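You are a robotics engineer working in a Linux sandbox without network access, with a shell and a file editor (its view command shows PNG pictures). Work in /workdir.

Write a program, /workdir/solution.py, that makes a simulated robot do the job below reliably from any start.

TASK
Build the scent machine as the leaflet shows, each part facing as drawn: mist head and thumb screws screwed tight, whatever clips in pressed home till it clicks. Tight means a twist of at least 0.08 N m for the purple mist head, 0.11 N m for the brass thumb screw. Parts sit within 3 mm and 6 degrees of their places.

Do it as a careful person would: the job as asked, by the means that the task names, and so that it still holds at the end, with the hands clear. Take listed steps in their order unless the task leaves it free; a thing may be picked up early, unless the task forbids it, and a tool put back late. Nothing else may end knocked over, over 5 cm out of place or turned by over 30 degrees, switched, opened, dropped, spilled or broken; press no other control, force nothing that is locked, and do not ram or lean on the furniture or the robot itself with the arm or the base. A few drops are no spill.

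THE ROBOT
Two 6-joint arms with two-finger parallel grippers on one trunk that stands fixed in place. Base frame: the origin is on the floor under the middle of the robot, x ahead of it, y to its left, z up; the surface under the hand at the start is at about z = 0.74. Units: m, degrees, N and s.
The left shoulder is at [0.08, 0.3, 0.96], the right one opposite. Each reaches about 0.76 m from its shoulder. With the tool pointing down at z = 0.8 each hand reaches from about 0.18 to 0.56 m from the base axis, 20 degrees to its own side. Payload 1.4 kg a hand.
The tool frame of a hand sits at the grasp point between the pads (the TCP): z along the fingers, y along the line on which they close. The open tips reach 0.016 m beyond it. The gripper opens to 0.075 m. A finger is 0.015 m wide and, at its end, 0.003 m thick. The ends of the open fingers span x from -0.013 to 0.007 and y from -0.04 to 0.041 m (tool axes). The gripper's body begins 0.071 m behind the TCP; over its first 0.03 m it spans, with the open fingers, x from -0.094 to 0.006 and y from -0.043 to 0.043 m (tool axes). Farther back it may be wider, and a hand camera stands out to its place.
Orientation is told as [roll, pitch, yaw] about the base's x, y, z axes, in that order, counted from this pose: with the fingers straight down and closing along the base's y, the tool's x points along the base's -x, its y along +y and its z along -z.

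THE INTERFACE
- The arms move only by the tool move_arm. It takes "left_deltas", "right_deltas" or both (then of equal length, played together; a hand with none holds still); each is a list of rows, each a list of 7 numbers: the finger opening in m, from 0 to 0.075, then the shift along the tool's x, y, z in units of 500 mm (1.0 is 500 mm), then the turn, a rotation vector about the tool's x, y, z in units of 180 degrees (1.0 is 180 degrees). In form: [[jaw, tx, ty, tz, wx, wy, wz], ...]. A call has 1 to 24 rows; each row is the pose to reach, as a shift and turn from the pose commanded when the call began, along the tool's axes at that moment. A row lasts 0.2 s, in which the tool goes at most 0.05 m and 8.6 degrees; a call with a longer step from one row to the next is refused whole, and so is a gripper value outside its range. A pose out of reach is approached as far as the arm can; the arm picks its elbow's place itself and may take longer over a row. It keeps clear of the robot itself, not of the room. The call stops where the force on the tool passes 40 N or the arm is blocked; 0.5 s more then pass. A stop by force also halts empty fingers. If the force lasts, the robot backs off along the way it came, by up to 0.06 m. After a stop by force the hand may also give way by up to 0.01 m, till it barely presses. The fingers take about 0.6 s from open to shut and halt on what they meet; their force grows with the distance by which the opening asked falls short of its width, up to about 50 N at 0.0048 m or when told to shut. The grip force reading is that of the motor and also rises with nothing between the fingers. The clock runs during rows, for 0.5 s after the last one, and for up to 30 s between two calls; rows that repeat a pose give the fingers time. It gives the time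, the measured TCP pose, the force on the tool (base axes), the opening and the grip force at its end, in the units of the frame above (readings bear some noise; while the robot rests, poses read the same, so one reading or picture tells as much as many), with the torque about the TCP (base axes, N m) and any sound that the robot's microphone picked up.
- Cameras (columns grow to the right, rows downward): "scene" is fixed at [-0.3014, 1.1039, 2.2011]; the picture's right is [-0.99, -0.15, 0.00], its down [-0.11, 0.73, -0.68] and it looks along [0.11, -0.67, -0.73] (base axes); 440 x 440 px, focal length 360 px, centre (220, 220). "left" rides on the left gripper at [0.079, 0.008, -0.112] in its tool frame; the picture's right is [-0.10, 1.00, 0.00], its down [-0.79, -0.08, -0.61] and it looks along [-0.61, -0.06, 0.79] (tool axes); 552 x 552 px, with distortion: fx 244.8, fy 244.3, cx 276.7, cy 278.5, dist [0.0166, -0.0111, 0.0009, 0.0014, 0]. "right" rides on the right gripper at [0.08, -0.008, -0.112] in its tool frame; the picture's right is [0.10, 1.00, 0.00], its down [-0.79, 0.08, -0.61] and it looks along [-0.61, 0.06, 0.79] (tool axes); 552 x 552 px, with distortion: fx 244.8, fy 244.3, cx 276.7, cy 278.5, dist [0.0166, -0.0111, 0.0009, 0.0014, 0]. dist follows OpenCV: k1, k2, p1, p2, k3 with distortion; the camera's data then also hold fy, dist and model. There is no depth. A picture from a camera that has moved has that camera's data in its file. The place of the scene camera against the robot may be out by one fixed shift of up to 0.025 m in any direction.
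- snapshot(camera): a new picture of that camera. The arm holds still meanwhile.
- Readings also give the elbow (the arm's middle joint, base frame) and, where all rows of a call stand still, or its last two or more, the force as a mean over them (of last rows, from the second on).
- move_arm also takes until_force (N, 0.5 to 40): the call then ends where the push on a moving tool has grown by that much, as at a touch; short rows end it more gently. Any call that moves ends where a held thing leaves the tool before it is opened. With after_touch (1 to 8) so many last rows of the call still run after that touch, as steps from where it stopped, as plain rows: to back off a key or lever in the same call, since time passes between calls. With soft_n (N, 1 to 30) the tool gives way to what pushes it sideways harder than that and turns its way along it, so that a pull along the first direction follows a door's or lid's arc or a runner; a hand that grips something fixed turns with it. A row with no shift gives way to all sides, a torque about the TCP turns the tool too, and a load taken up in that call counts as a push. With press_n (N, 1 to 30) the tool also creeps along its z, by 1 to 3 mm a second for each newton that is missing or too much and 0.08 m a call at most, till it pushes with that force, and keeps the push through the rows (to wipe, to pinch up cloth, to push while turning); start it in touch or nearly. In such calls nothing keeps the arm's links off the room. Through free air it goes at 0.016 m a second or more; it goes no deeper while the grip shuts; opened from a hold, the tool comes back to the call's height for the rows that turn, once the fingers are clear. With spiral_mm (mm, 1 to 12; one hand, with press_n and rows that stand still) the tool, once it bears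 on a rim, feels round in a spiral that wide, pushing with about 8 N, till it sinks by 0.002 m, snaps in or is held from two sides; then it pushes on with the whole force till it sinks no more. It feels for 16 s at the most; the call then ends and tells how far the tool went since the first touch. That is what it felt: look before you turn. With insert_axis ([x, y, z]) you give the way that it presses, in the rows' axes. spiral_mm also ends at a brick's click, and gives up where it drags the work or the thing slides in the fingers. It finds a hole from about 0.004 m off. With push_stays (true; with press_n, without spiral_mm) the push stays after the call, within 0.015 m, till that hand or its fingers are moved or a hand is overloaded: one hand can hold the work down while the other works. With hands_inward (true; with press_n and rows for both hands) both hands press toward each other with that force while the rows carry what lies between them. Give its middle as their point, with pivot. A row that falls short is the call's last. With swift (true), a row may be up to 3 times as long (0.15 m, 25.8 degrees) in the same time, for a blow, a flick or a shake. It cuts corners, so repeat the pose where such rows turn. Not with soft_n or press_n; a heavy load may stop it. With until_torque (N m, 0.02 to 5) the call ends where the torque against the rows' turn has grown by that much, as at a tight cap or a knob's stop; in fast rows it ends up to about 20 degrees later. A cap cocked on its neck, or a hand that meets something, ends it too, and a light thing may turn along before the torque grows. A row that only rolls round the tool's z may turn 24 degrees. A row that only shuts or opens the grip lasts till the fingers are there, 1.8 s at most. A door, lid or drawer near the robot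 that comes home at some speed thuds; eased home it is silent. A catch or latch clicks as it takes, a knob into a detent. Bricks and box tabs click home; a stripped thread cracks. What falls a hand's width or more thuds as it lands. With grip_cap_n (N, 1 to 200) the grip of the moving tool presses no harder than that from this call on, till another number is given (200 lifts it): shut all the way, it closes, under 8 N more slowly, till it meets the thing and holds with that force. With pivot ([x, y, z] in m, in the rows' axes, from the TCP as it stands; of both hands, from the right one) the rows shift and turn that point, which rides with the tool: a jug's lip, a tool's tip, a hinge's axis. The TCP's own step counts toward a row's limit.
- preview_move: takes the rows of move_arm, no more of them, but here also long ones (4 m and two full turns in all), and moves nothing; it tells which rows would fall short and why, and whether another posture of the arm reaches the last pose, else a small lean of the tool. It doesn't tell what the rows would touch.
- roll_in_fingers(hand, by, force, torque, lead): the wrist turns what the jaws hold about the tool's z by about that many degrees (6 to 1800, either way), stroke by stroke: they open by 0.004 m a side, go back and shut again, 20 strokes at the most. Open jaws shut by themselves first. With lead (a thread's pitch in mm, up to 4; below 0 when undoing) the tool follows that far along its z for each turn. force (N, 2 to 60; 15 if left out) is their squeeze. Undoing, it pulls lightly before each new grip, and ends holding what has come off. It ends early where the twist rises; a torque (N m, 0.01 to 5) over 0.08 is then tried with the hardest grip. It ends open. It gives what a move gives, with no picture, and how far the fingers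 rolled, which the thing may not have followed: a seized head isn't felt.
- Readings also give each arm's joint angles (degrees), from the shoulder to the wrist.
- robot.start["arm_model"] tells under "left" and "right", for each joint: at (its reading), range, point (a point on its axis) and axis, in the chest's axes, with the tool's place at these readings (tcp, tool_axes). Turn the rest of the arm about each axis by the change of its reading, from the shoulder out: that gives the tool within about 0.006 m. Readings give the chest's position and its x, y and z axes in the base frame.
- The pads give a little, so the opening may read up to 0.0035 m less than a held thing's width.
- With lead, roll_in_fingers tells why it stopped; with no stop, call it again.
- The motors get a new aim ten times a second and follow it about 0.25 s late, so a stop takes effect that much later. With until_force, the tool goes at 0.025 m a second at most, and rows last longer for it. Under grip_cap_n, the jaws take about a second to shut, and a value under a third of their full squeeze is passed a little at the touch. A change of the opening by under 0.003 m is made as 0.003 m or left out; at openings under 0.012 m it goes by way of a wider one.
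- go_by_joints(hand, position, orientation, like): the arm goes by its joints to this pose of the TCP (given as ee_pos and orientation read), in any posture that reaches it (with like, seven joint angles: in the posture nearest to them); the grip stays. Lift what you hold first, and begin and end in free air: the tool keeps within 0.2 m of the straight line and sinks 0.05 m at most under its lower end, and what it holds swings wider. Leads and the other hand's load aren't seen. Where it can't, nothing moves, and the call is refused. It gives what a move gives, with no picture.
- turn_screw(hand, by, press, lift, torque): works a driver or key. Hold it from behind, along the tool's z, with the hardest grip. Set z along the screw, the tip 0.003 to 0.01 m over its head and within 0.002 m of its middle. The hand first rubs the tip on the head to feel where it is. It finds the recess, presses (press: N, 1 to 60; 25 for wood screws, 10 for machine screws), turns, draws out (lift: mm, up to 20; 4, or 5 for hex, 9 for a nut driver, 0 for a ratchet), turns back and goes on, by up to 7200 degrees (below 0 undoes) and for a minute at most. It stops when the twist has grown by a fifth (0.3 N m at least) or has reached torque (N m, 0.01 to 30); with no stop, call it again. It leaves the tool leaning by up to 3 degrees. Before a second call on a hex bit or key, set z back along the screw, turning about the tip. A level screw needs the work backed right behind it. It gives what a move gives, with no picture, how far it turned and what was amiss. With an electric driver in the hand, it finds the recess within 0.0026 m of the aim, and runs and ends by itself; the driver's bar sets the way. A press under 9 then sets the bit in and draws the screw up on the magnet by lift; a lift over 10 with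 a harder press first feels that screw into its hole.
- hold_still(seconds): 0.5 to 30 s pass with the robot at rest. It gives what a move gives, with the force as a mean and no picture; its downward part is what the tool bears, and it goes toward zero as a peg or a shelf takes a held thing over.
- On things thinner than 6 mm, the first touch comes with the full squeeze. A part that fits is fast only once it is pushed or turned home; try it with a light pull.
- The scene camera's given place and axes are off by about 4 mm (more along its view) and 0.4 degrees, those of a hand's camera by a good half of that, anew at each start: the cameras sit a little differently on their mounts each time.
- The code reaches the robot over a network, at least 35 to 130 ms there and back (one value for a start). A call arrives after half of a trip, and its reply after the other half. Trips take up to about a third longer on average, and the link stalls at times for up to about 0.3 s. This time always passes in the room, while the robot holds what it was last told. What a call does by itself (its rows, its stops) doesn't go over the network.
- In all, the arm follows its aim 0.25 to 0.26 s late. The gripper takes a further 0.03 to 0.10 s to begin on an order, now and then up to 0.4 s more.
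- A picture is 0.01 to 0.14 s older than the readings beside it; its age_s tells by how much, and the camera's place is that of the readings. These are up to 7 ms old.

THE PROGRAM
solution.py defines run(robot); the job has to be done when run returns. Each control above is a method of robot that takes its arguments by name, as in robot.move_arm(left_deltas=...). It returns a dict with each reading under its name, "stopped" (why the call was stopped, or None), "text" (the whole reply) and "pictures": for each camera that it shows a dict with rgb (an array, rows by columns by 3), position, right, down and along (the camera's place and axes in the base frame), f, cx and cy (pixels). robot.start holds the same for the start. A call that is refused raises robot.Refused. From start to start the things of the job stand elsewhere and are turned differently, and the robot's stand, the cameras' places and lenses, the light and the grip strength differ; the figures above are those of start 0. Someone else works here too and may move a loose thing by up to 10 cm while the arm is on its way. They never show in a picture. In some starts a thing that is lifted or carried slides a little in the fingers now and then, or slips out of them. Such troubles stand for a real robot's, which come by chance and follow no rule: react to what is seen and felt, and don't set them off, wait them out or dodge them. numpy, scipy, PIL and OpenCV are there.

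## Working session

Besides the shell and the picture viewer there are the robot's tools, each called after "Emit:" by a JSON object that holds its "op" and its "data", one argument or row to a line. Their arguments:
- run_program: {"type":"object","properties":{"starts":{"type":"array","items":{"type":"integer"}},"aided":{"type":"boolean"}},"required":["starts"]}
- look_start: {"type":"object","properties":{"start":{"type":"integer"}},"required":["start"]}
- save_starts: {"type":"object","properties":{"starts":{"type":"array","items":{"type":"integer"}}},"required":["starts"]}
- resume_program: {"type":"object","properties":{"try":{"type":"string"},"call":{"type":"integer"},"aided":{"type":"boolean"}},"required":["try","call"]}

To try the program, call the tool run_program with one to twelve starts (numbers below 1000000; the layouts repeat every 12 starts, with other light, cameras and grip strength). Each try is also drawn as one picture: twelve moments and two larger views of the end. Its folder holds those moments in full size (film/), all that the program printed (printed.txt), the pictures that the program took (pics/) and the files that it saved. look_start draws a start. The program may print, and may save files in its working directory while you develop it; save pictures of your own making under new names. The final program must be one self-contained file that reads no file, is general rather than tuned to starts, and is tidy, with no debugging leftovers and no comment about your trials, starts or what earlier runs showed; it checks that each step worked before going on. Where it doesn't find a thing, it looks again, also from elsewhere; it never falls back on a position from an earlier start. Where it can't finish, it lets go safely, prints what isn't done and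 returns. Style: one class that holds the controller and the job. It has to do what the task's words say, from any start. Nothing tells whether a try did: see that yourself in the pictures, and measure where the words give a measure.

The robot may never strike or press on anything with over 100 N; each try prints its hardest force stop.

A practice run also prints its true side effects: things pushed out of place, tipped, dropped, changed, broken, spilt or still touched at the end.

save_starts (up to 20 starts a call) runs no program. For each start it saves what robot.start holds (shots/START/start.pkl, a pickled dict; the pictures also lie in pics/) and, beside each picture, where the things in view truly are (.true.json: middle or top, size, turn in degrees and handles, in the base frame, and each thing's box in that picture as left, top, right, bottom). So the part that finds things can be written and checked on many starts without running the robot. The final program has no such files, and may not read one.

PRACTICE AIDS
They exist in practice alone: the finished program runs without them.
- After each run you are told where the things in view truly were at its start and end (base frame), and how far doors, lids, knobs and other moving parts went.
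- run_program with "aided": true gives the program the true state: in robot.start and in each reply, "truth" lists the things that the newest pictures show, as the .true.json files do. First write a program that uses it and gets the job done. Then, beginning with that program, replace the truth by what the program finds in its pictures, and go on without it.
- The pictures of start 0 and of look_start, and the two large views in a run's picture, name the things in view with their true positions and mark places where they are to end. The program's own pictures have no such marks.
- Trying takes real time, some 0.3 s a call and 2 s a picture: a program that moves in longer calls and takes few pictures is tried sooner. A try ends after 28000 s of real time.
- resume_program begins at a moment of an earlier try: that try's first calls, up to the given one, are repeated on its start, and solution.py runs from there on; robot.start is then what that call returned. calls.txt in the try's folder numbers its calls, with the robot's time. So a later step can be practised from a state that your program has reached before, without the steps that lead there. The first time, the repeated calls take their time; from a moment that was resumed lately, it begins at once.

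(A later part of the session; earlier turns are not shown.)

```bash
cd /workdir; cat src/m_class.py src/n_see.py src/o_move.py src/p_survey.py
```

```text
# ---------------------------------------------------------------- the controller and the job


# Poses for a first look, as x, y (to the hand's own side), z, yaw and pitch.
OVERVIEW = [(370, 470, 220, 10, 20), (470, 380, 200, 75, 10), (545, 320, 190, 0, 25), (380, 290, 235, 0, 15),
            (450, 280, 200, -75, 10), (500, 90, 200, -15, 22), (370, 120, 215, -25, 12), (420, 110, 170, -70, 30)]


def hand_pose(hand, x, y, z, yaw, pitch):
    return at(x, SIDE[hand] * y, z) @ about("z", SIDE[hand] * yaw) @ about("y", -pitch) @ DOWN


def parking_pose(hand):
    return hand_pose(hand, 220, 430, 260, 20, 0)


def thing_of(kind, T=None, name=None):
    return SimpleNamespace(kind=kind, name=name or kind, shape=SHAPES[kind], T=T)


class Trouble(Exception):
    """A step did not work out."""


class ScentMachineBuilder:
    """Finds the parts with the hand cameras and puts the machine together."""

    def __init__(self, robot):
        self.robot, self.reading = robot, robot.start
        self.rng = np.random.default_rng(0)
        self.errors = {hand: np.zeros(18) for hand in SIDE}
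        self.drift = {hand: np.eye(4) for hand in SIDE}  # what the last picture showed beyond the errors
        self.gain = {hand: np.ones(3) for hand in SIDE}
        self.aim = {hand: self.read_pose(hand) for hand in SIDE}  # the pose last commanded
        self.jaw = {hand: JAW_OPEN for hand in SIDE}
        self.mount = {}
        for hand in SIDE:
            picture = robot.start["pictures"][hand]
            camera = at(*(1000 * np.array(picture["position"]) - [0, 0, TABLE_HEIGHT]))
            axes = np.array([picture["right"], picture["down"], picture["along"]])
            camera[:3, :3] = Rotation.from_matrix(axes.T).as_matrix()
            self.mount[hand] = inv(self.aim[hand]) @ camera
        self.held, self.parked, self.together = dict.fromkeys(SIDE), dict.fromkeys(SIDE, False), False
        self.things = {kind: thing_of(kind) for kind in ("chassis", "cover", "parts tray", "fittings tray", "leaflet")}
        self.views, self.table, self.last_room = [], None, (None, None)
        self.headroom = 55  # kept free everywhere while there are parts that have not been found

    # ------------------------------------------------------------ readings

    def read_pose(self, hand):
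        T = at(*(1000 * np.array(self.reading[hand + "_ee_pos"]) - [0, 0, TABLE_HEIGHT]))
        T[:3, :3] = Rotation.from_euler("xyz", self.reading[hand + "_orientation"], degrees=True).as_matrix()
        return T @ DOWN

    def joints(self, hand):
        return inverse(hand, self.read_pose(hand))[0]

    def tool(self, hand):
        return self.drift[hand] @ true_pose(hand, self.errors[hand], self.joints(hand))

    def opening(self, hand):
        return 1000 * self.reading[hand + "_gripper_width"]

    # ------------------------------------------------------------ looking

    def others(self, *left_out):
        """All things whose place is known, but for these."""
        return [t for t in self.things.values() if t.T is not None and not any(t is u for u in left_out)]

    def snap(self, hand):
        picture = self.robot.snapshot(camera=hand)["pictures"][hand]
        gain = table_gain(picture["rgb"])
        if gain is not None:
            self.gain[hand] = gain
        view = make_view(picture, self.gain[hand], self.tool(hand) @ self.mount[hand])
        view.hand, view.q, view.jaw = hand, self.joints(hand), self.opening(hand)
        return view

    def mask_fingers(self, view):
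        view.free &= 1 - outline_mask(view, finger_pieces(view.jaw), view.T @ inv(self.mount[view.hand]), 2)

    def fit_mount(self, hand, views):
        """Finds how the camera truly sits on the hand, from the outline of the open fingers."""
        for view in views:
            view.T = self.mount[hand]
        pairs = [(view, solid(finger_pieces(view.jaw, 4)), np.eye(4), []) for view in views]
        for _, shape, _, _ in pairs:
            shape.sharp[:] = False
        fits = [fit_edges(pairs, at(*start), spread(2, 0.25), (6, 4, 3, 2, 1.5, 1.5), np.eye(4))
                for start in ((0, 0, 0), (2, 2, 0), (2, -2, 0), (-2, 2, 0), (-2, -2, 0))]
        best = max(fits, key=lambda fit: fit.support)
        self.mount[hand] = inv(best.T) @ self.mount[hand]
        self.note("mount", hand, best.support, step_between(np.eye(4), best.T))  #DBG

    def place_cameras(self, views):
        for view in views:
            view.T = true_pose(view.hand, self.errors[view.hand], view.q) @ self.mount[view.hand]

    def sight(self, thing, view, T, doubt):
        """Fits a large thing, believed within about doubt mm of T, in a single view."""
        starts, reaches = [T], (3, 2, 2, 1.5)
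        if doubt > 3:
            sigma = np.r_[doubt, doubt, doubt / 2, doubt / 12, doubt / 12, doubt / 5] * 0.7
            tried, scores = climb(partial(likeness, [view], thing.shape), np.array([T] * 4), sigma, self.rng, 6)
            starts = tried[np.argsort(-scores)[:2]] if doubt > 10 else [T, tried[scores.argmax()]]
            reaches = (9, 7, 5, 4, 3, 2, 1.5)
        pairs = [(view, thing.shape, np.eye(4), self.others(thing))]
        fit = max((fit_edges(pairs, start, spread(doubt, doubt / 5), reaches, T) for start in starts),
                  key=lambda f: f.support)
        lever = np.eye(6)
        lever[:3, 3:] = np.radians(np.cross(T[:3, 3] - view.T[:3, 3], np.eye(3)))
        cov = 2 * inv(fit.information + 1e-4 * np.eye(6)) + lever @ spread(0.7, 0.12) @ lever.T
        return SimpleNamespace(thing=thing, hand=view.hand, q=view.q, T=fit.T, seen=inv(view.T) @ fit.T, cov=cov,
                               support=fit.support, count=fit.count)

    def showing(self, thing, T, views):
        """The views that show much of a thing at T, the best first."""
        points = apply(T, thing.shape.points[::7])
        share = [in_sight(v, points, self.others(thing)).mean() for v in views]
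        merit = [s / norm(v.T[:3, 3] - T[:3, 3]) for s, v in zip(share, views)]
        return [views[k] for k in np.argsort(merit)[::-1] if share[k] > 0.3]

    def find_large(self, thing, views, doubt):
        """Searches the table for the chassis, the cover, the leaflet or a tray; tells whether it was found."""
        x, y, yaw = (a.ravel() for a in np.mgrid[320:760:25, -540:541:25, -180:180 if thing.name == "chassis" else 0:15])
        T = at(x + 350 * (thing.name == "leaflet"), y, TRAY_FLOOR * (thing.name == "cover")) @ about("z", yaw)
        rest = [without(view, self.others(thing)) for view in views]
        scores, starts = likeness(rest[::2], thing.shape, T), []
        for _ in range(3):
            starts.append(T[scores.argmax()])
            scores[apart(T, starts[-1])[0] < 120] = -1
        score = partial(likeness, rest, thing.shape)
        starts, scores = climb(score, np.array(starts), np.r_[14, 14, 0, 0, 0, 7], self.rng, 6)
        if thing.name == "leaflet":
            thing.T = starts[scores.argmax()] if scores.max() > 0.25 else None
            return thing.T is not None
        turns = about("z", np.arange(0, 360, 90 if "tray" in thing.name else 180))
        best, thing.T = 0.0, None

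        def try_out(poses, doubt):
            nonlocal best
            shown = self.showing(thing, poses[0], views)[:4]
            for T in poses:
                fits = [self.sight(thing, view, T, doubt) for view in shown]
                merits = [fit.count * max(fit.support - 0.45, 0) for fit in fits]
                self.note("large", thing.name, T[:2, 3], np.array([f.support for f in fits]), sum(merits))  #DBG
                if sum(merits) > best:
                    best, thing.T = sum(merits), levelled(fits[np.argmax(merits)].T, T[2, 3])

        for start in starts[scores > 0.7 * scores.max()]:
            try_out(start @ turns, doubt)
        if thing.name == "parts tray" and self.things["cover"].T is not None:
            try_out([levelled(self.things["cover"].T @ COVER_TO_TRAY, 0)], doubt)
        if thing.T is not None:
            try_out(thing.T @ turns, doubt / 2)
        return thing.T is not None

    def calibrate_arms(self, views):
        """Finds the large things, and from them how far the arms' readings are off."""
        def take(marks, doubt):
            found = [self.sight(t, view, t.T, doubt) for t in marks for view in self.showing(t, t.T, views)]
            self.note("sight", np.array([s.support for s in found]))  #DBG
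            return [s for s in found if s.support > max(0.5, 0.72 * max(s.support for s in found))]

        sightings = []
        for name, doubt in (("chassis", 20), ("cover", 8), ("fittings tray", 6), ("parts tray", 6), ("leaflet", 6)):
            if self.find_large(self.things[name], views, doubt if sightings else 20) and name in LANDMARKS:
                sightings += take([self.things[name]], doubt)
                self.errors = calibrate(self.errors, sightings, self.mount)
                self.place_cameras(views)
        self.sightings = take([t for t in self.others() if t.name in LANDMARKS], 2)
        self.errors = calibrate(self.errors, self.sightings, self.mount)
        self.place_cameras(views)
        for view in views:
            self.anchor(view, self.landmarks())

    def landmarks(self):
        return [t for t in self.others() if t.name in LANDMARKS]

    def ground(self, *left_out):
        """What loose parts may rest on."""
        relief = relief_of(t for t in self.others(*left_out) if t.name != "leaflet")
        return SimpleNamespace(relief=relief, wide=widened(relief, 2), narrow=widened(relief, -2))

    def find_table(self, views):
        """Outlines the table top."""
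        points = np.stack(np.broadcast_arrays(*np.mgrid[200:900:10, -780:781:10], 0), -1)
        votes, weights = 0.0, 0.4
        for view in views:
            pixels = project(view, points)[0]
            weight = pick_pixels(view.free, pixels)
            votes += weight * colour_table()[pick_pixels(view.codes, pixels), COLOUR_INDEX["table"]]
            weights += weight
        top = cv2.morphologyEx((votes / weights > 0.5).astype("u1"), cv2.MORPH_OPEN, np.ones((3, 3)))
        corners = np.concatenate([points[top > 0]] + [apply(t.T, t.shape.corners) for t in self.landmarks()])
        self.table = np.zeros(MAP_SIZE, "u1")
        cv2.fillConvexPoly(self.table, cv2.convexHull((corners[:, :2] - MAP_CORNER)[:, ::-1].astype("i4")), 1)

    def seeing(self, point, views, part, count=5):
        """The nearest views that have a point in sight."""
        others = self.others(part)
        around = point + np.array([(0, 0, 4), (12, 0, 4), (-12, 0, 4), (0, 12, 4), (0, -12, 4)])
        views = sorted(views, key=lambda view: norm(view.T[:3, 3] - point))
        return list(islice((view for view in views if in_sight(view, around, others).mean() > 0.5), count))

    def judge(self, part, views, T, cov, reaches=(3, 2, 2, 1.5, 1.5)):
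        """Fits a part's edges, starting at T, and rates the result by edges and colours together."""
        others = [t for t in self.others(part) if apart(t.T, T)[0] < t.shape.radius + 150]
        fit = fit_edges([(view, part.shape, np.eye(4), others) for view in views], T, cov, reaches, slack=0.7)
        fit.likeness = likeness(views, part.shape, fit.T[None], others)[0]
        fit.merit = fit.support + 0.6 * fit.likeness
        return fit

    def fit_about(self, part, views, point, ground):
        """The resting pose in which a part best explains what the views show around a point of its colour."""
        def score(T):
            return likeness(views, part.shape, T) - 0.03 * unrest(ground, part.kind, T)

        def best_of(turns, count, sigma, rounds):
            turns = np.repeat(turns, 1 + 150 // len(turns), 0)
            within = self.rng.normal(size=(len(turns), 3)) * (1 + 0.3 * np.abs(part.shape.corners).max(0))
            T = at(*point) @ turns @ at(*(within - colour_middle(part.shape)).T)
            for _ in range(2):
                T = at(*np.outer(-ray / ray[2], np.clip(gap_over(ground.narrow, apply(T, hull)), -25, 25))) @ T
            return climb(score, T[np.argsort(-score(T))[:count]], sigma, self.rng, rounds, 20)

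        ray = unit(np.sum([unit(view.T[:3, 3] - point) for view in views], 0) + [0, 0, 0.3])
        hull, yaws, far = hull_points(part.kind), about("z", np.arange(0, 360, 10)), 1 + part.shape.radius / 8
        square = [best_of(yaws @ turn, 3, np.r_[far, far, 1, 0, 0, 10], 5) for turn in RESTING[part.kind]]
        top = max(scores.max() for _, scores in square)
        if top < 0.06:
            return None
        turns = nudged(np.eye(4), np.c_[np.zeros((400, 3)), Rotation.random(400, self.rng).as_rotvec(True)])
        T, scores = best_of(turns, 5, np.r_[4, 4, 3, 14, 14, 14], 4)
        T = np.r_[T, [poses[scores.argmax()] for poses, scores in square]]
        T, scores = climb(score, T, np.r_[2, 2, 2, 8, 8, 8], self.rng, 5, 24)
        starts = [(poses[scores.argmax()], spread([3, 3, 1.5], [1, 1, 8]), 0.07 if k else 0.1)
                  for k, (poses, scores) in enumerate(square) if scores.max() > 0.7 * top]
        starts += [(T[k], spread([3, 3, 2], 8), 0.0) for k in np.argsort(-scores)[:3]]
        fits = [self.judge(part, views, T, cov) for T, cov, _ in starts]
        for fit, (_, _, bonus) in zip(fits, starts):
            fit.merit += bonus - 0.03 * unrest(ground, part.kind, fit.T)
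        return max(fits, key=lambda fit: fit.merit)

    def search(self, parts, views):
        """Searches the views for parts whose place is not known, the most striking colours first."""
        grid = np.stack(np.mgrid[260:820:4, -700:700:4], -1)
        ground = self.ground()
        heights = height(ground.narrow, grid)[..., None] + np.array([7.0, 18, 32])
        points = np.stack(np.broadcast_arrays(grid[..., :1], grid[..., 1:], heights), -1).astype("f4")
        inside = height(widened(self.table, 6), grid)[..., None]
        boards = [t for t in self.others() if t.name == "leaflet"]
        views = [without(view, boards) for view in views]
        spots = []
        for view in views:
            pixels, depth = project(view, points)
            spots.append((pixel_index(view.free, pixels), (1e5 / np.maximum(depth, 200) ** 2).astype("f2")))
        for kind in sorted({part.kind for part in parts}, key=list(SHAPES).index):
            wanted, colour = [part for part in parts if part.kind == kind], main_colour(SHAPES[kind])
            rest = [without(view, self.others(), CONFUSED.get(colour, [colour])) for view in views]
            votes, weights = 0.0, 1.0
            for view, (k, weight) in zip(rest, spots):
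                fits = colour_table()[view.codes, COLOUR_INDEX[colour]]
                around = cv2.medianBlur((255 * fits).astype("u1"), 61) / 255 * (colour in ("white", "black"))
                weight = weight * view.free.take(k)
                votes, weights = votes + weight * (cv2.blur(fits, (3, 3)) - around).take(k), weights + weight
            votes = cv2.GaussianBlur((votes / weights).astype("f4"), (0, 0), min(SHAPES[kind].radius / 20, 1.5)) * inside
            found, ground = [], self.ground()
            for _ in range(len(wanted) + 5):
                k = np.unravel_index(votes.argmax(), votes.shape)
                if votes[k] < 0.04 or sum(fit.merit > SURE for fit in found) >= len(wanted):
                    break
                point, shown = points[k].astype(float), self.seeing(points[k], rest, wanted[0])
                self.note("vote", votes[k])  #DBG
                votes[norm(grid - point[:2], axis=-1) < 18] = 0
                fit = self.fit_about(wanted[0], shown, point, ground) if shown else None
                self.note("spot", kind, point, len(shown), fit and (fit.T[:3, 3], round(fit.support, 2), round(fit.likeness, 2)))  #DBG
                if fit and fit.merit > LIKELY and all(apart(fit.T, other.T)[0] > 10 for other in found):
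                    found.append(fit)
                    near = norm(grid - fit.T[:2, 3], axis=-1) < 70
                    near[near] = (depth_in(SHAPES[kind], apply(inv(fit.T), points[near])) > -8).any(-1)
                    votes[near] = 0
                    if len(wanted) > 1:
                        rest = [without(view, [SimpleNamespace(shape=SHAPES[kind], T=fit.T)]) for view in rest]
            for part, fit in zip(wanted, sorted(found, key=lambda fit: -fit.merit)):
                part.T, part.cov = fit.T, fit.cov
                part.fit = fit  #DBG

    def anchor(self, view, marks):
        """Corrects a view's pose by things that stand still; gives the correction."""
        tool = view.T @ inv(self.mount[view.hand])
        pairs = [(view, t.shape, inv(tool) @ t.T, self.others(t)) for t in marks]
        fit = fit_edges(pairs, tool, spread(1.5, 0.3), (4, 3, 2, 1.5))
        correction = tool @ inv(fit.T) if fit.support > 0.4 and fit.count > 60 else np.eye(4)
        view.T = correction @ view.T
        self.note("anchor", view.hand, fit.support, fit.count, step_between(tool, correction @ tool))  #DBG
        return correction

    def note(self, *words):  #DBG
        pass  #DBG

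    # ------------------------------------------------------------ moving

    def reach(self, hand, T):
        """The joint readings that bring the tool to T, and the room left to the limits."""
        return joints_for(hand, self.errors[hand], inv(self.drift[hand]) @ T)

    def command(self, hand, T):
        """The pose to ask for so that the tool gets to T, or as near as it can."""
        return forward(hand, np.clip(self.reach(hand, T)[0], JOINT_MIN, JOINT_MAX))

    def play(self, hand, poses, jaw=None, **options):
        """Runs through commanded poses, one a row; tells why the arm stopped, if it did."""
        self.jaw[hand] = self.jaw[hand] if jaw is None else min(jaw, JAW_OPEN)
        for k in range(0, len(poses), 24):
            steps = step_between(np.eye(4), inv(self.aim[hand]) @ poses[k:k + 24])
            rows = np.c_[np.full(len(steps), self.jaw[hand] / 1000), steps[:, :3] / 500, steps[:, 3:] / 180]
            self.reading = self.robot.move_arm(**{hand + "_deltas": rows.tolist()}, **options)
            self.aim[hand] = poses[k:k + 24][-1]
            distance, angle = apart(self.aim[hand], self.read_pose(hand))
            if self.reading["stopped"] or "press_n" in options or distance > 20 or angle > 6:
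                self.aim[hand] = self.read_pose(hand)
                return self.reading["stopped"] or ("press_n" not in options and "fell short")
        return None

    def slide(self, hand, T, step=8.0, jaw=None, **options):
        """Moves the tool straight to T, by so many mm a row."""
        return self.play(hand, stepped(self.aim[hand], self.command(hand, T), step, min(step / 2, 7)), jaw, **options)

    def set_jaw(self, hand, jaw, **options):
        self.play(hand, np.array([self.aim[hand]] * 2), jaw, **options)

    def room(self, *left_out):
        """The relief of all known things but these, widened by several radii."""
        things = self.others(*left_out)
        key = [self.headroom] + [(t.name, t.T.tobytes()) for t in things]
        if key != self.last_room[0]:
            relief = np.maximum(relief_of(things), self.headroom)
            self.last_room = key, {radius: widened(relief, radius) for radius in (1, 3, 5, 6, 8, 12)}
        return self.last_room[1]

    def moving_points(self, hand):
        """Points on the gripper and on what it holds, in the tool's axes."""
        near, far = hand_points(max(self.opening(hand), self.jaw[hand]))
        part = self.held[hand]
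        return np.r_[near[::5], far, apply(part.grip, hull_points(part.kind)) if part else near[:0]]

    def travel(self, hand, T, jaw=None):
        """Takes the tool to T by the lowest way that clears everything on the table."""
        if not self.parked[OTHER[hand]] and not self.together:
            self.park(OTHER[hand])
        self.jaw[hand] = self.jaw[hand] if jaw is None else min(jaw, JAW_OPEN)
        self.drift[hand], self.parked[hand] = np.eye(4), False
        relief, points = self.room()[12], self.moving_points(hand)
        start, goal = self.aim[hand], self.command(hand, T)
        line = forward(hand, np.linspace(inverse(hand, start)[0], inverse(hand, goal)[0], 50))

        def lifted(poses, level):
            q = inverse(hand, at(z=np.maximum(level - poses[..., 2, 3], 0)) @ poses)[0]
            q = np.clip(q, JOINT_MIN, JOINT_MAX)
            return q, forward(hand, q)

        def clearance(q):
            return gap_over(relief, apply(true_pose(hand, self.errors[hand], q), points))

        for level in np.arange(line[:, 2, 3].min(), 400, 15):
            q, cruise = lifted(line, level)
            if clearance(q).min() > 18:
                break
        else:
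            raise Trouble("there is no free way for the %s hand" % hand)
        pace = (28, 5) if self.held[hand] else (45, 7.3)
        up, down = (lifted(end, np.linspace(end[2, 3], level, 20))[1] for end in (start, goal))
        legs = np.r_[start[None], up], np.r_[up[-1:], cruise], np.r_[down[::-1], goal[None]]
        rows = [thinned(leg, *pace) for leg in legs if np.max(apart(leg[0], leg)) > 0.01]
        stopped = self.play(hand, np.concatenate([np.r_[leg, leg[-1:]] for leg in rows] + [goal[None]]))
        if stopped:
            raise Trouble("the %s hand was stopped on its way: %s" % (hand, stopped))

    def park(self, hand):
        """Takes a hand out of the way, beside the table."""
        self.parked[OTHER[hand]], other = True, self.parked[OTHER[hand]]
        try:
            self.travel(hand, parking_pose(hand))
        finally:
            self.parked[OTHER[hand]] = other
        self.parked[hand] = True

    def viewpoint(self, point, hands, taken, distance=160.0):
        """A hand and its pose for a close look at a point, from another side than the views taken."""
        yaw, pitch, far = (a.ravel() for a in np.meshgrid(np.arange(0, 360, 15), (0, 15, 30, 42), (1, 1.2, 1.5)))
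        ray = unit(np.array([0, -0.42, 1]))
        room, others, offers = self.room(), self.others(), []
        for hand in hands:
            T = at(*point) @ about("z", yaw) @ about("y", -pitch) @ DOWN
            T = T @ at(*-apply(self.mount[hand], np.outer(far * distance, ray)).T)
            q, spare = joints_for(hand, self.errors[hand], T)
            eyes = (T @ self.mount[hand])[:, :3, 3]
            cost = (3 * far + np.abs(pitch - 28) / 40 + np.abs(q - self.joints(hand)).max(1) / 150
                    + 1.5 * self.parked[hand] + 0.3 * np.maximum(8 - spare, 0))
            for view in taken:
                cost += 5 * np.maximum(unit(eyes - point) @ unit(view.T[:3, 3] - point) - 0.6, 0)
            clear = gap_over(room[12], apply(T, np.concatenate(hand_points(JAW_OPEN))[::2])) > 22
            offers += [(cost[k], hand, T[k], eyes[k]) for k in np.flatnonzero(clear & (spare > 2))]
        for _, hand, T, eye in sorted(offers, key=lambda offer: offer[0]):
            large = [t for t in others if t.shape.radius > 100]
            if all(cast(t.shape, apply(inv(t.T), eye[None]), unit(point - eye)[None] @ t.T[:3, :3])[0][0]
                   > norm(point - eye) - 15 for t in large):
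                return hand, T
        return None, None

    def look(self, hand):
        """A view from where the hand is, corrected by the landmarks in it."""
        view = self.snap(hand)
        self.mask_fingers(view)
        self.drift[hand] = self.anchor(view, self.landmarks()) @ self.drift[hand]
        return view

    def look_at(self, point, hands=SIDE, taken=(), distance=160.0):
        hand, T = self.viewpoint(np.asarray(point, float), hands, taken, distance)
        if hand is None:
            return []
        self.travel(hand, T, JAW_OPEN)
        return [self.look(hand)]

    # ------------------------------------------------------------ taking stock

    def overview(self, lift):
        """Pictures of the whole table from well above it."""
        views = []
        for hand in SIDE:
            for x, y, z, yaw, pitch in OVERVIEW:
                self.travel(hand, hand_pose(hand, x, y, z + lift, yaw, pitch), JAW_OPEN)
                views.append(self.snap(hand))
        return views

    def sweep(self, spots, distance=175.0):
        """Close views of many spots on the table."""
        views = []
        for hand in sorted(SIDE, key=self.parked.get):
            for x, y in sorted((s for s in spots if (s[1] > 0) == (hand == "left")), key=lambda s: (abs(s[1]), s[0])):
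                point = np.array([x, y, 10.0])
                if height(self.table, point) and height(self.room()[1], point) < 60:
                    near = [v for v in views if norm(v.point - point) < 200]
                    for view in self.look_at(point, [hand], near, distance):
                        view.point = point
                        views.append(view)
        return views

    def take_stock(self):
        """Finds the large things, calibrates the arms on them and finds the parts."""
        for hand in SIDE:
            T = parking_pose(hand)
            self.reading = self.robot.go_by_joints(
                hand=hand, position=((T[:3, 3] + [0, 0, TABLE_HEIGHT]) / 1000).tolist(),
                orientation=Rotation.from_matrix((T @ DOWN)[:3, :3]).as_euler("xyz", degrees=True).tolist())
            self.aim[hand], self.parked[hand] = T, True
        views = self.overview(0)
        for hand in SIDE:
            self.fit_mount(hand, [view for view in views if view.hand == hand][::2])
        self.place_cameras(views)
        for view in views:
            self.mask_fingers(view)
        self.calibrate_arms(views)
        self.find_table(views)
        close = self.sweep([(x, y) for x in (375, 505, 635) for y in np.arange(-585, 600, 130)])
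        self.views = views + close
```

```bash
cd /workdir; cat dev/devrun.py dev/off.py dev/truth.py dev/t_find.py dev/build.py; cat solution.py; ls runs/013_start36 runs/013_start36/*/ | head -40
```

```text
"""development wrapper: logs calls, records pictures, checkpoints"""
import os;os.environ['OMP_NUM_THREADS']='1';os.environ['OPENBLAS_NUM_THREADS']='1'
import sys,pickle,time,traceback,shutil,zlib;sys.path.insert(0,'/workdir/dev')
import main
from main import *
cv2.setNumThreads(1)
np.set_printoptions(precision=2,suppress=True,linewidth=200,legacy='1.25')
def fmt(w): return ' '.join('%.2f'%x if isinstance(x,float) else str(x) for x in w).replace('array','')
class Spy:
    def __init__(s,robot,n=0):s.r=robot;s.n=n;s.start=robot.start;s.Refused=robot.Refused;s.log=open('log.txt','a',buffering=1);s.t0=time.time();s.truth=None
    def __getattr__(s,k):
        def f(**a):
            s.n+=1;r=getattr(s.r,k)(**a)
            if r.get('truth'):s.truth=r['truth']
            if k!='snapshot':
                h=a.get('hand') or ('left' if 'left_deltas' in a else 'right')
                extra=[l for l in r['text'].split('\n') if not l.startswith(('clock','left','right','chest'))]
                s.log.write('#%d t%.0f %s %s %s F%s w%.1f g%.0f %s\n'%(s.n,r['clock'],k,h[0],{x:(len(y) if 'deltas' in x else y) for x,y in a.items() if x!='hand'},r[h+'_force'],r[h+'_gripper_width']*1e3,r[h+'_grip_force'],' | '.join(extra)))
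            return r
        return f
class Dev(ScentMachineBuilder):
    def note(s,*w):s.robot.log.write('  '+fmt(w)+'\n')
    def snap(s,hand):
        v=super().snap(hand);v.n=s.robot.n;s.note('snap #%d'%v.n,hand);return v
    def save(s,tag):
        d={k:v for k,v in vars(s).items() if k not in('robot','last_room')};d['reading']={k:v for k,v in s.reading.items() if k!='pictures'}
        for t in s.things.values():t.shape=None
        open('ck_%s.pkl'%tag,'wb').write(zlib.compress(pickle.dumps((s.robot.n,d)),1))
        for t in s.things.values():t.shape=SHAPES[t.kind]
        s.note('CHECKPOINT',tag,'call',s.robot.n,'real %.0f cpu %.0f'%(time.time()-s.robot.t0,time.process_time()))
def restore(path,robot=None):
    n,d=pickle.loads(zlib.decompress(open(path,'rb').read()));b=Dev.__new__(Dev);vars(b).update(d);b.last_room=(None,None)
    for t in b.things.values():t.shape=SHAPES[t.kind]
    if robot:b.robot=Spy(robot,n)
    else:b.note=lambda *w:None
    return b
# offline helpers on top of main.py
import sys,pickle,time;sys.path.insert(0,'/workdir/dev')
import main
from main import *
np.set_printoptions(precision=2,suppress=True,linewidth=170)
def mmT(T): T=T.copy();T[:3,3]=T[:3,3]*1e3-[0,0,740];return T
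def camT(p):
    C=at(*(np.array(p['position'])*1e3-[0,0,740]));C[:3,:3]=Rotation.from_matrix(np.array([p['right'],p['down'],p['along']]).T).as_matrix();return C
def tile(ims,cols):
    ims=list(ims)
    while len(ims)%cols: ims.append(np.zeros_like(ims[0]))
    return np.vstack([np.hstack(ims[i:i+cols]) for i in range(0,len(ims),cols)])
def crop(view,P,half,items=(),n=300,label='',others=(),gamma=.8):
    """zoomed crop about world point P with edge overlays; items=(shape,T)"""
    u,d=project(view,np.asarray(P,float));r=half*view.focal[0]/d;k=n/(2*r)
    M=np.array([[k,0,n/2-k*u[0]],[0,k,n/2-k*u[1]]]);im=cv2.warpAffine(view.image.astype('f4')/64,M,(n,n),flags=cv2.INTER_CUBIC)
    im=np.ascontiguousarray((np.clip(im/255,0,1)**gamma*255).astype('u1')[...,::-1])
    for j,(shape,T) in enumerate(items):
        i,_=visible_edges(view,shape,T,[o for o in others if o.T is not T])
        for x in project(view,apply(T,shape.points[i]))[0]@M[:,:2].T+M[:,2]: cv2.circle(im,(int(x[0]*16),int(x[1]*16)),11,((0,255,255),(255,0,255))[j>0],-1,cv2.LINE_AA,4)
    im=np.ascontiguousarray(im[::-1,::-1]);cv2.putText(im,label,(3,12),0,.4,(255,255,255),1)
    return im
def show(ims,cols,name='m'): cv2.imwrite(f'/workdir/pics/{name}.png',tile(ims,cols))
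def rawview(p):
    K=np.array([[p['f'],0,p['cx']],[0,p['fy'],p['cy']],[0,0,1]])
    m=cv2.initUndistortRectifyMap(K,np.array(p['dist']),None,K,(552,552),cv2.CV_32FC2)[0]
    im=cv2.GaussianBlur(cv2.remap(p['rgb'].astype('f4'),m,None,cv2.INTER_CUBIC),(0,0),.5)
    free=np.zeros((552,552),'u1');free[4:-4,4:-4]=1
    return SimpleNamespace(image=im,T=camT(p),focal=K[[0,1],[0,1]],centre=K[:2,2],free=free,hand=p.get('hand'))
def bundle(build,par,free,obs,rounds=(2.5,2,1.5,1.2),sig=1.0,spacing=1.5,quiet=False):
    """obs: list of namespaces(pairs=[(view,key,others)],T,cov,prior); build(par,key)->pieces. refines poses and parameters"""
    for R in rounds:
        cache={};M=[]
        for o in obs:
            rows=[]
            for view,key,others in o.pairs:
                if key not in cache:
                    S=solid(build(par,key),spacing);dP=[]
                    for k in free:
                        dV=(np.concatenate([p.corners.reshape(-1,3) for p in build(dict(par,**{k:par[k]+.1}),key)])-S.corners)/.1
                        dP.append(dV[S.ends[:,0]]*(1-S.share[:,None])+dV[S.ends[:,1]]*S.share[:,None])
                    cache[key]=S,np.array(dP)
                S,dP=cache[key];sm=visible_edges(view,S,o.T,others)
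                if not len(sm[0]):continue
                J,d,c,sz=edge_terms(view,S,o.T,sm,o.T[:3,3],R)
                rows.append((J[:,:6],np.einsum('kij,ij->ik',dP[:,sm[0]],J[:,:3]@o.T[:3,:3]),d,c*sz/.36))
            if rows:M.append((o,*map(np.concatenate,zip(*rows))))
        x=np.zeros(len(free));xs=[np.zeros(6)]*len(M)
        for it in range(6):
            H=np.eye(len(free))*sig;g=-x*sig;keep=[]
            for (o,A,B,d,w),xi in zip(M,xs):
                r=d-A@xi-B@x;W=w/(1+(r/(R/4))**2);P=inv(o.cov);Hi=inv(A.T@(A*W[:,None])+P);C=A.T@(B*W[:,None]);gi=A.T@(W*r)+P@(step_between(o.T,o.prior)-xi)
                H+=B.T@(B*W[:,None])-C.T@Hi@C;g+=B.T@(W*r)-C.T@Hi@gi;keep.append((Hi,C,gi))
            dx=np.linalg.solve(H,g);x+=dx;xs=[xi+Hi@(gi-C@dx) for xi,(Hi,C,gi) in zip(xs,keep)]
        for k,v in zip(free,x):par[k]+=v
        for m,xi in zip(M,xs):m[0].T=nudged(m[0].T,xi)
    sd=np.sqrt(np.diag(inv(H)))
    if not quiet:print(' '.join('%s=%.2f(%.2f)'%(k,par[k],e) for k,e in zip(free,sd)),'| med res %.2f'%np.median(np.abs(np.concatenate([m[3][m[4]>.5] for m in M]))))
def classes(v,names):
    cols=[(255,255,255),(0,0,255),(0,255,0),(255,0,0),(0,255,255),(255,0,255),(255,255,0),(0,128,255)];o=np.zeros(v.image.shape)
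    for n,c in zip(names,cols):o+=colour_table()[v.codes,COLOUR_INDEX[n]][...,None]*np.array(c)*.7
    return np.ascontiguousarray(np.hstack([np.clip(v.image/64,0,255)[:350,:,::-1],np.clip(o*(.3+.7*v.free[...,None]),0,255)[:350]]).astype('u1')[::-1,::-1])
import pickle,numpy as np
SHORT={'chassis':'chassis','fan':'fan','filter':'filter','pump':'pump','bottle':'bottle','tube':'tube','cover':'cover','blue cell':'cell','strap':'strap','card':'card','bridge':'bridge','mist':'mist head','screw':'screw','wheel':'wheel','nozzle':'nozzle','fittings':'fittings tray','parts board':'parts tray','leaflet':'leaflet'}
def short(n): return ([v for k,v in SHORT.items() if k in n]+[n])[0]
def union(lists):
    out=[]
    for L in lists:
        for t in L or []:
            p=np.array(t['centre'])*1e3-[0,0,740];n=short(t['name'])
            if not any(o[0]==n and np.linalg.norm(o[1]-p)<6 for o in out):out.append((n,p,t['yaw'],t['tilt']))
    return sorted(out,key=lambda o:o[0])
if __name__=='__main__':
    for s in range(24,36):
        U=union(x['truth'] for x in pickle.load(open(f'../runs/011_start{s}/shots.pkl','rb')))
        print(s%12,len(U),'; '.join('%s %d,%d,%d y%d t%d'%(n,*p.round(),y,t) for n,p,y,t in U if n in('screw','card','tube','nozzle','wheel','bridge','fan','leaflet') and (t>4 or n in('nozzle','wheel','leaflet'))))
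from devrun import *
from off import crop,show,classes
from truth import union
import glob
KINDS=['cell']*4+['card','strap','filter','fan','bottle','pump','tube','bridge','mist head','screw','screw','wheel','nozzle']
def stock(n):
    b=restore(sorted(glob.glob(f'/workdir/runs/*_start{n}/ck_stock.pkl'))[-1]);b.things={k:t for k,t in b.things.items() if t.shape.radius>100}
    b.truth=union(x['truth'] for x in pickle.load(open(f'/workdir/runs/011_start{24+int(n)%12}/shots.pkl','rb')));return b
def found(n,verbose=False):
    b=stock(n)
    if verbose:b.note=lambda *w:print(fmt(w))
    P=[thing_of(k,None,k+str(i)) for i,k in enumerate(KINDS)]
    for p in P:b.things[p.name]=p
    t=time.time();b.search(P,b.views);b.t=time.time()-t;b.P=P
    return b
def gauge(b):
    A=np.array([[p for n,p,y,_ in b.truth if n==k][0][:2] for k in('chassis','cover','filter')]);B=np.array([b.things[k].T[:2,3] for k in('chassis','cover','filter6')])
    M=cv2.estimateAffinePartial2D(A,B,ransacReprojThreshold=50)[0];return lambda p:np.r_[M@np.r_[p[:2],1],p[2]]
if __name__=='__main__':
  for n in sys.argv[1:]:
    b=found(n,len(sys.argv)==2);g=gauge(b);out=[]
    for p in b.P:
        if p.T is None:out.append(p.kind+' MISSING');continue
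        c=[(norm(g(x)-p.T[:3,3]),t) for k,x,y,t in b.truth if k==p.kind];e,t=min(c) if c else (0,0)
        mt=slope(p.T[:3,2]);bad=e>9 or p.fit.merit<.8 or (p.kind!='cell' and min(abs(mt-t),abs(abs(mt-t)-90)if p.kind in('bridge','fan') else 99,abs(mt+t-180)if p.kind in('wheel','filter','fan','strap','bridge') else 99)>8)
        if bad:out.append('%s e%.0f tilt %.0f/%.0f sup %.2f like %.2f'%(p.kind,e,mt,t,p.fit.support,p.fit.likeness))
    print(n,len(b.views),'%.1fs'%b.t,'; '.join(out))
    pickle.dump({p.name:p.T for p in b.P},open(f'parts{n}.pkl','wb'))
    if len(sys.argv)==2:show([crop(v,p.T[:3,3],max(p.shape.radius*1.2,25),[(p.shape,p.T)],160,others=b.others(),label=p.kind) for p in b.P if p.T is not None for v in (b.seeing(p.T[:3,3],b.views,p)*2)[:2]],10)
"""python3 dev/build.py [final]: joins src/*.py into dev/main.py (and, with 'final', strips #DBG lines into solution.py)"""
import glob,sys
src=''.join(open(f).read() for f in sorted(glob.glob('/workdir/src/[a-z]_*.py')))
open('/workdir/dev/main.py','w').write(src)
if 'final' in sys.argv:
    open('/workdir/solution.py','w').write(''.join(l for l in src.splitlines(True) if '#DBG' not in l).rstrip()+'\n')
import sys;sys.path.insert(0,'/workdir/dev')
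from devrun import *
def run(robot):
    b=Dev(Spy(robot))
    b.take_stock()
    b.save('stock')
runs/013_start36:
calls.txt
ck_stock.pkl
film
film.png
log.txt
pics
printed.txt
solution.py

runs/013_start36/film/:
00_0s.png
01_13s.png
02_26s.png
03_39s.png
04_72s.png
05_89s.png
06_98s.png
07_111s.png
08_126s.png
09_146s.png
10_167s.png
11_179s.png

runs/013_start36/pics/:
000_left.json
000_left.png
000_right.json
000_right.png
000_scene.json
000_scene.png
004_left.json
004_left.png
007_left.json
007_left.png
009_left.json
009_left.png
012_left.json
012_left.png
014_left.json
```

View /workdir/runs/013_start36/film.png

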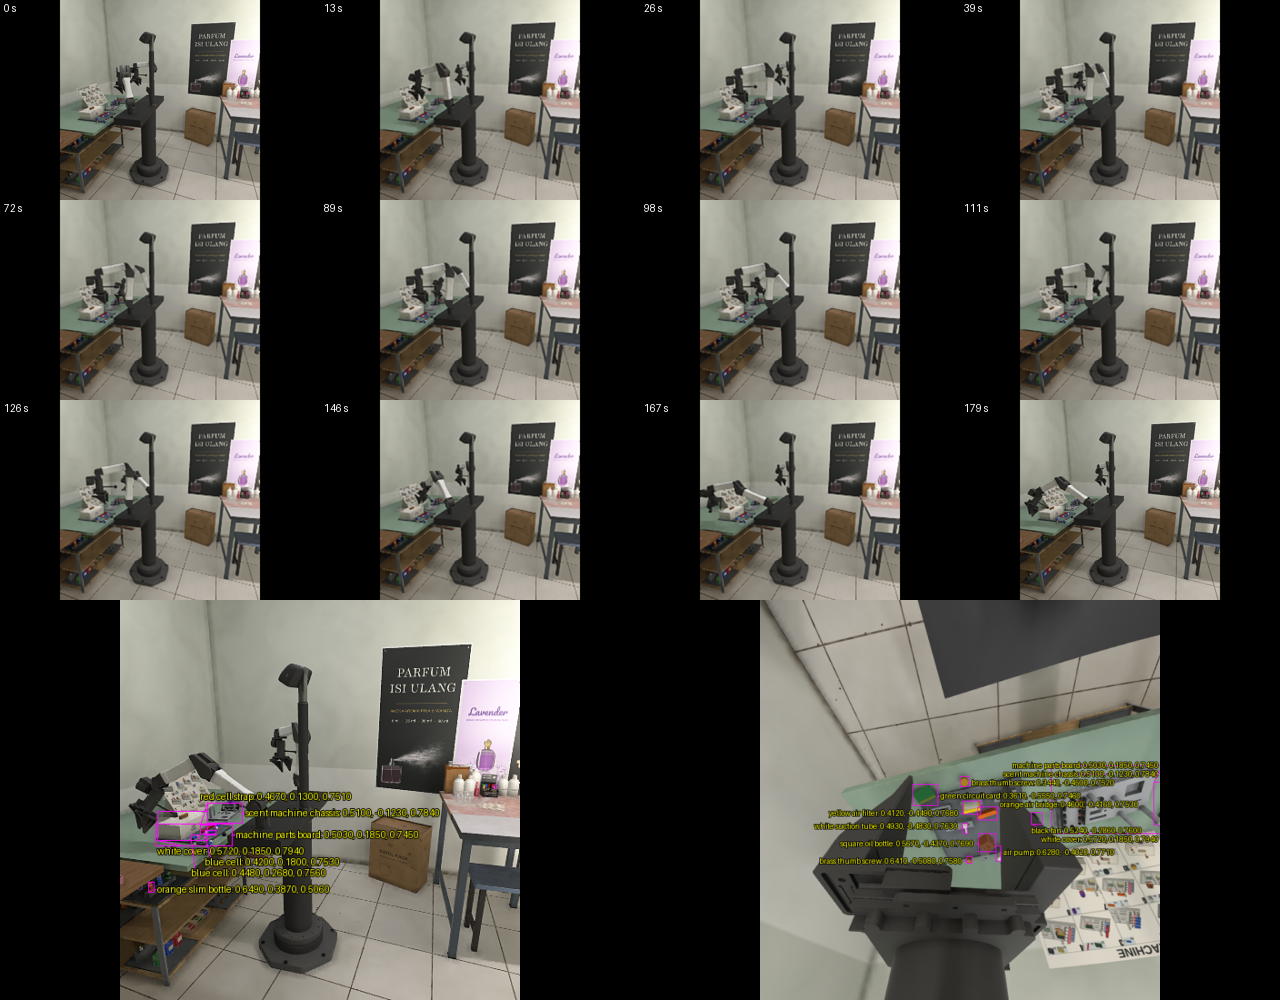

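```bash
cd /workdir; ls pics; du -sh runs; df -h . | tail -1; cat runs/013_start36/log.txt | sed -n '1,12p;150,175p' | cut -c1-220
```

```text
leaf.png
m.png
m2.png
1.2G	runs
/dev/vda        252G  2.8G   79G   4% /
#1 t2 go_by_joints l {'position': [0.22, 0.43, 1.0], 'orientation': [1.5902773407317584e-15, -1.2722218725854067e-14, 20.000000000000004]} F[2.9, 1.5, 1.9] w74.9 g0 
#2 t3 go_by_joints r {'position': [0.22, -0.43, 1.0], 'orientation': [-1.5902773407317584e-15, -1.2722218725854067e-14, -20.000000000000004]} F[-0.3, 0.1, -0.4] w74.9 g0 
#3 t4 move_arm l {'left_deltas': 6} F[-1.6, -1.1, -0.6] w74.9 g0 
  snap #4 left
#5 t8 move_arm l {'left_deltas': 12} F[-1.4, -1.0, -0.2] w74.9 g0 
  snap #6 left
#7 t11 move_arm l {'left_deltas': 13} F[-0.6, 0.6, -1.1] w74.9 g0 
  snap #8 left
#9 t13 move_arm l {'left_deltas': 6} F[0.8, 0.1, 1.0] w74.9 g0 
  snap #10 left
#11 t16 move_arm l {'left_deltas': 13} F[-1.8, 0.3, -0.8] w74.9 g0 
  snap #12 left
#75 t148 move_arm l {'left_deltas': 8} F[0.9, -0.7, -0.3] w74.9 g0 
  snap #76 left
  anchor left 0.62 1323.92 [-0.9  -1.27 -1.11 -0.06 -0.83 -0.27]
#77 t153 move_arm l {'left_deltas': 20} F[-1.0, -0.6, 1.0] w74.9 g0 
  snap #78 left
  anchor left 0.57 1755.22 [-0.15 -1.32  0.74  0.32  0.13 -0.23]
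#79 t155 move_arm l {'left_deltas': 7} F[1.0, 1.0, 0.0] w74.9 g0 
  snap #80 left
  anchor left 0.66 1727.08 [-0.23 -2.25 -1.54 -0.24  0.03 -0.14]
#81 t160 move_arm l {'left_deltas': 24} F[-4.3, -0.2, -0.9] w74.9 g0 
#82 t162 move_arm l {'left_deltas': 4} F[2.3, -0.9, 0.4] w74.9 g0 
  snap #83 left
  anchor left 0.52 542.85 [-0.43 -1.07 -1.47  0.14 -0.11 -0.23]
#84 t167 move_arm l {'left_deltas': 24} F[-8.8, -3.3, 0.0] w74.9 g0 
#85 t169 move_arm l {'left_deltas': 4} F[-0.6, 0.5, 0.0] w74.9 g0 
  snap #86 left
  anchor left 0.61 678.51 [-0.14 -3.57 -1.56 -0.16  0.22 -0.17]
#87 t171 move_arm l {'left_deltas': 9} F[0.9, 0.8, 0.2] w74.9 g0 
  snap #88 left
  anchor left 0.58 1006.39 [ 0.56 -0.75 -2.29 -0.52  0.18 -0.22]
#89 t173 move_arm l {'left_deltas': 6} F[-7.6, -4.2, -0.9] w74.9 g0 
  snap #90 left
  anchor left 0.57 956.08 [ 1.45  0.96 -1.43 -0.18  0.11  0.03]
#91 t178 move_arm l {'left_deltas': 24} F[-1.1, 0.3, 1.1] w74.9 g0 
#92 t179 move_arm l {'left_deltas': 1} F[-0.7, 0.7, 0.7] w74.9 g0 
  snap #93 left
```

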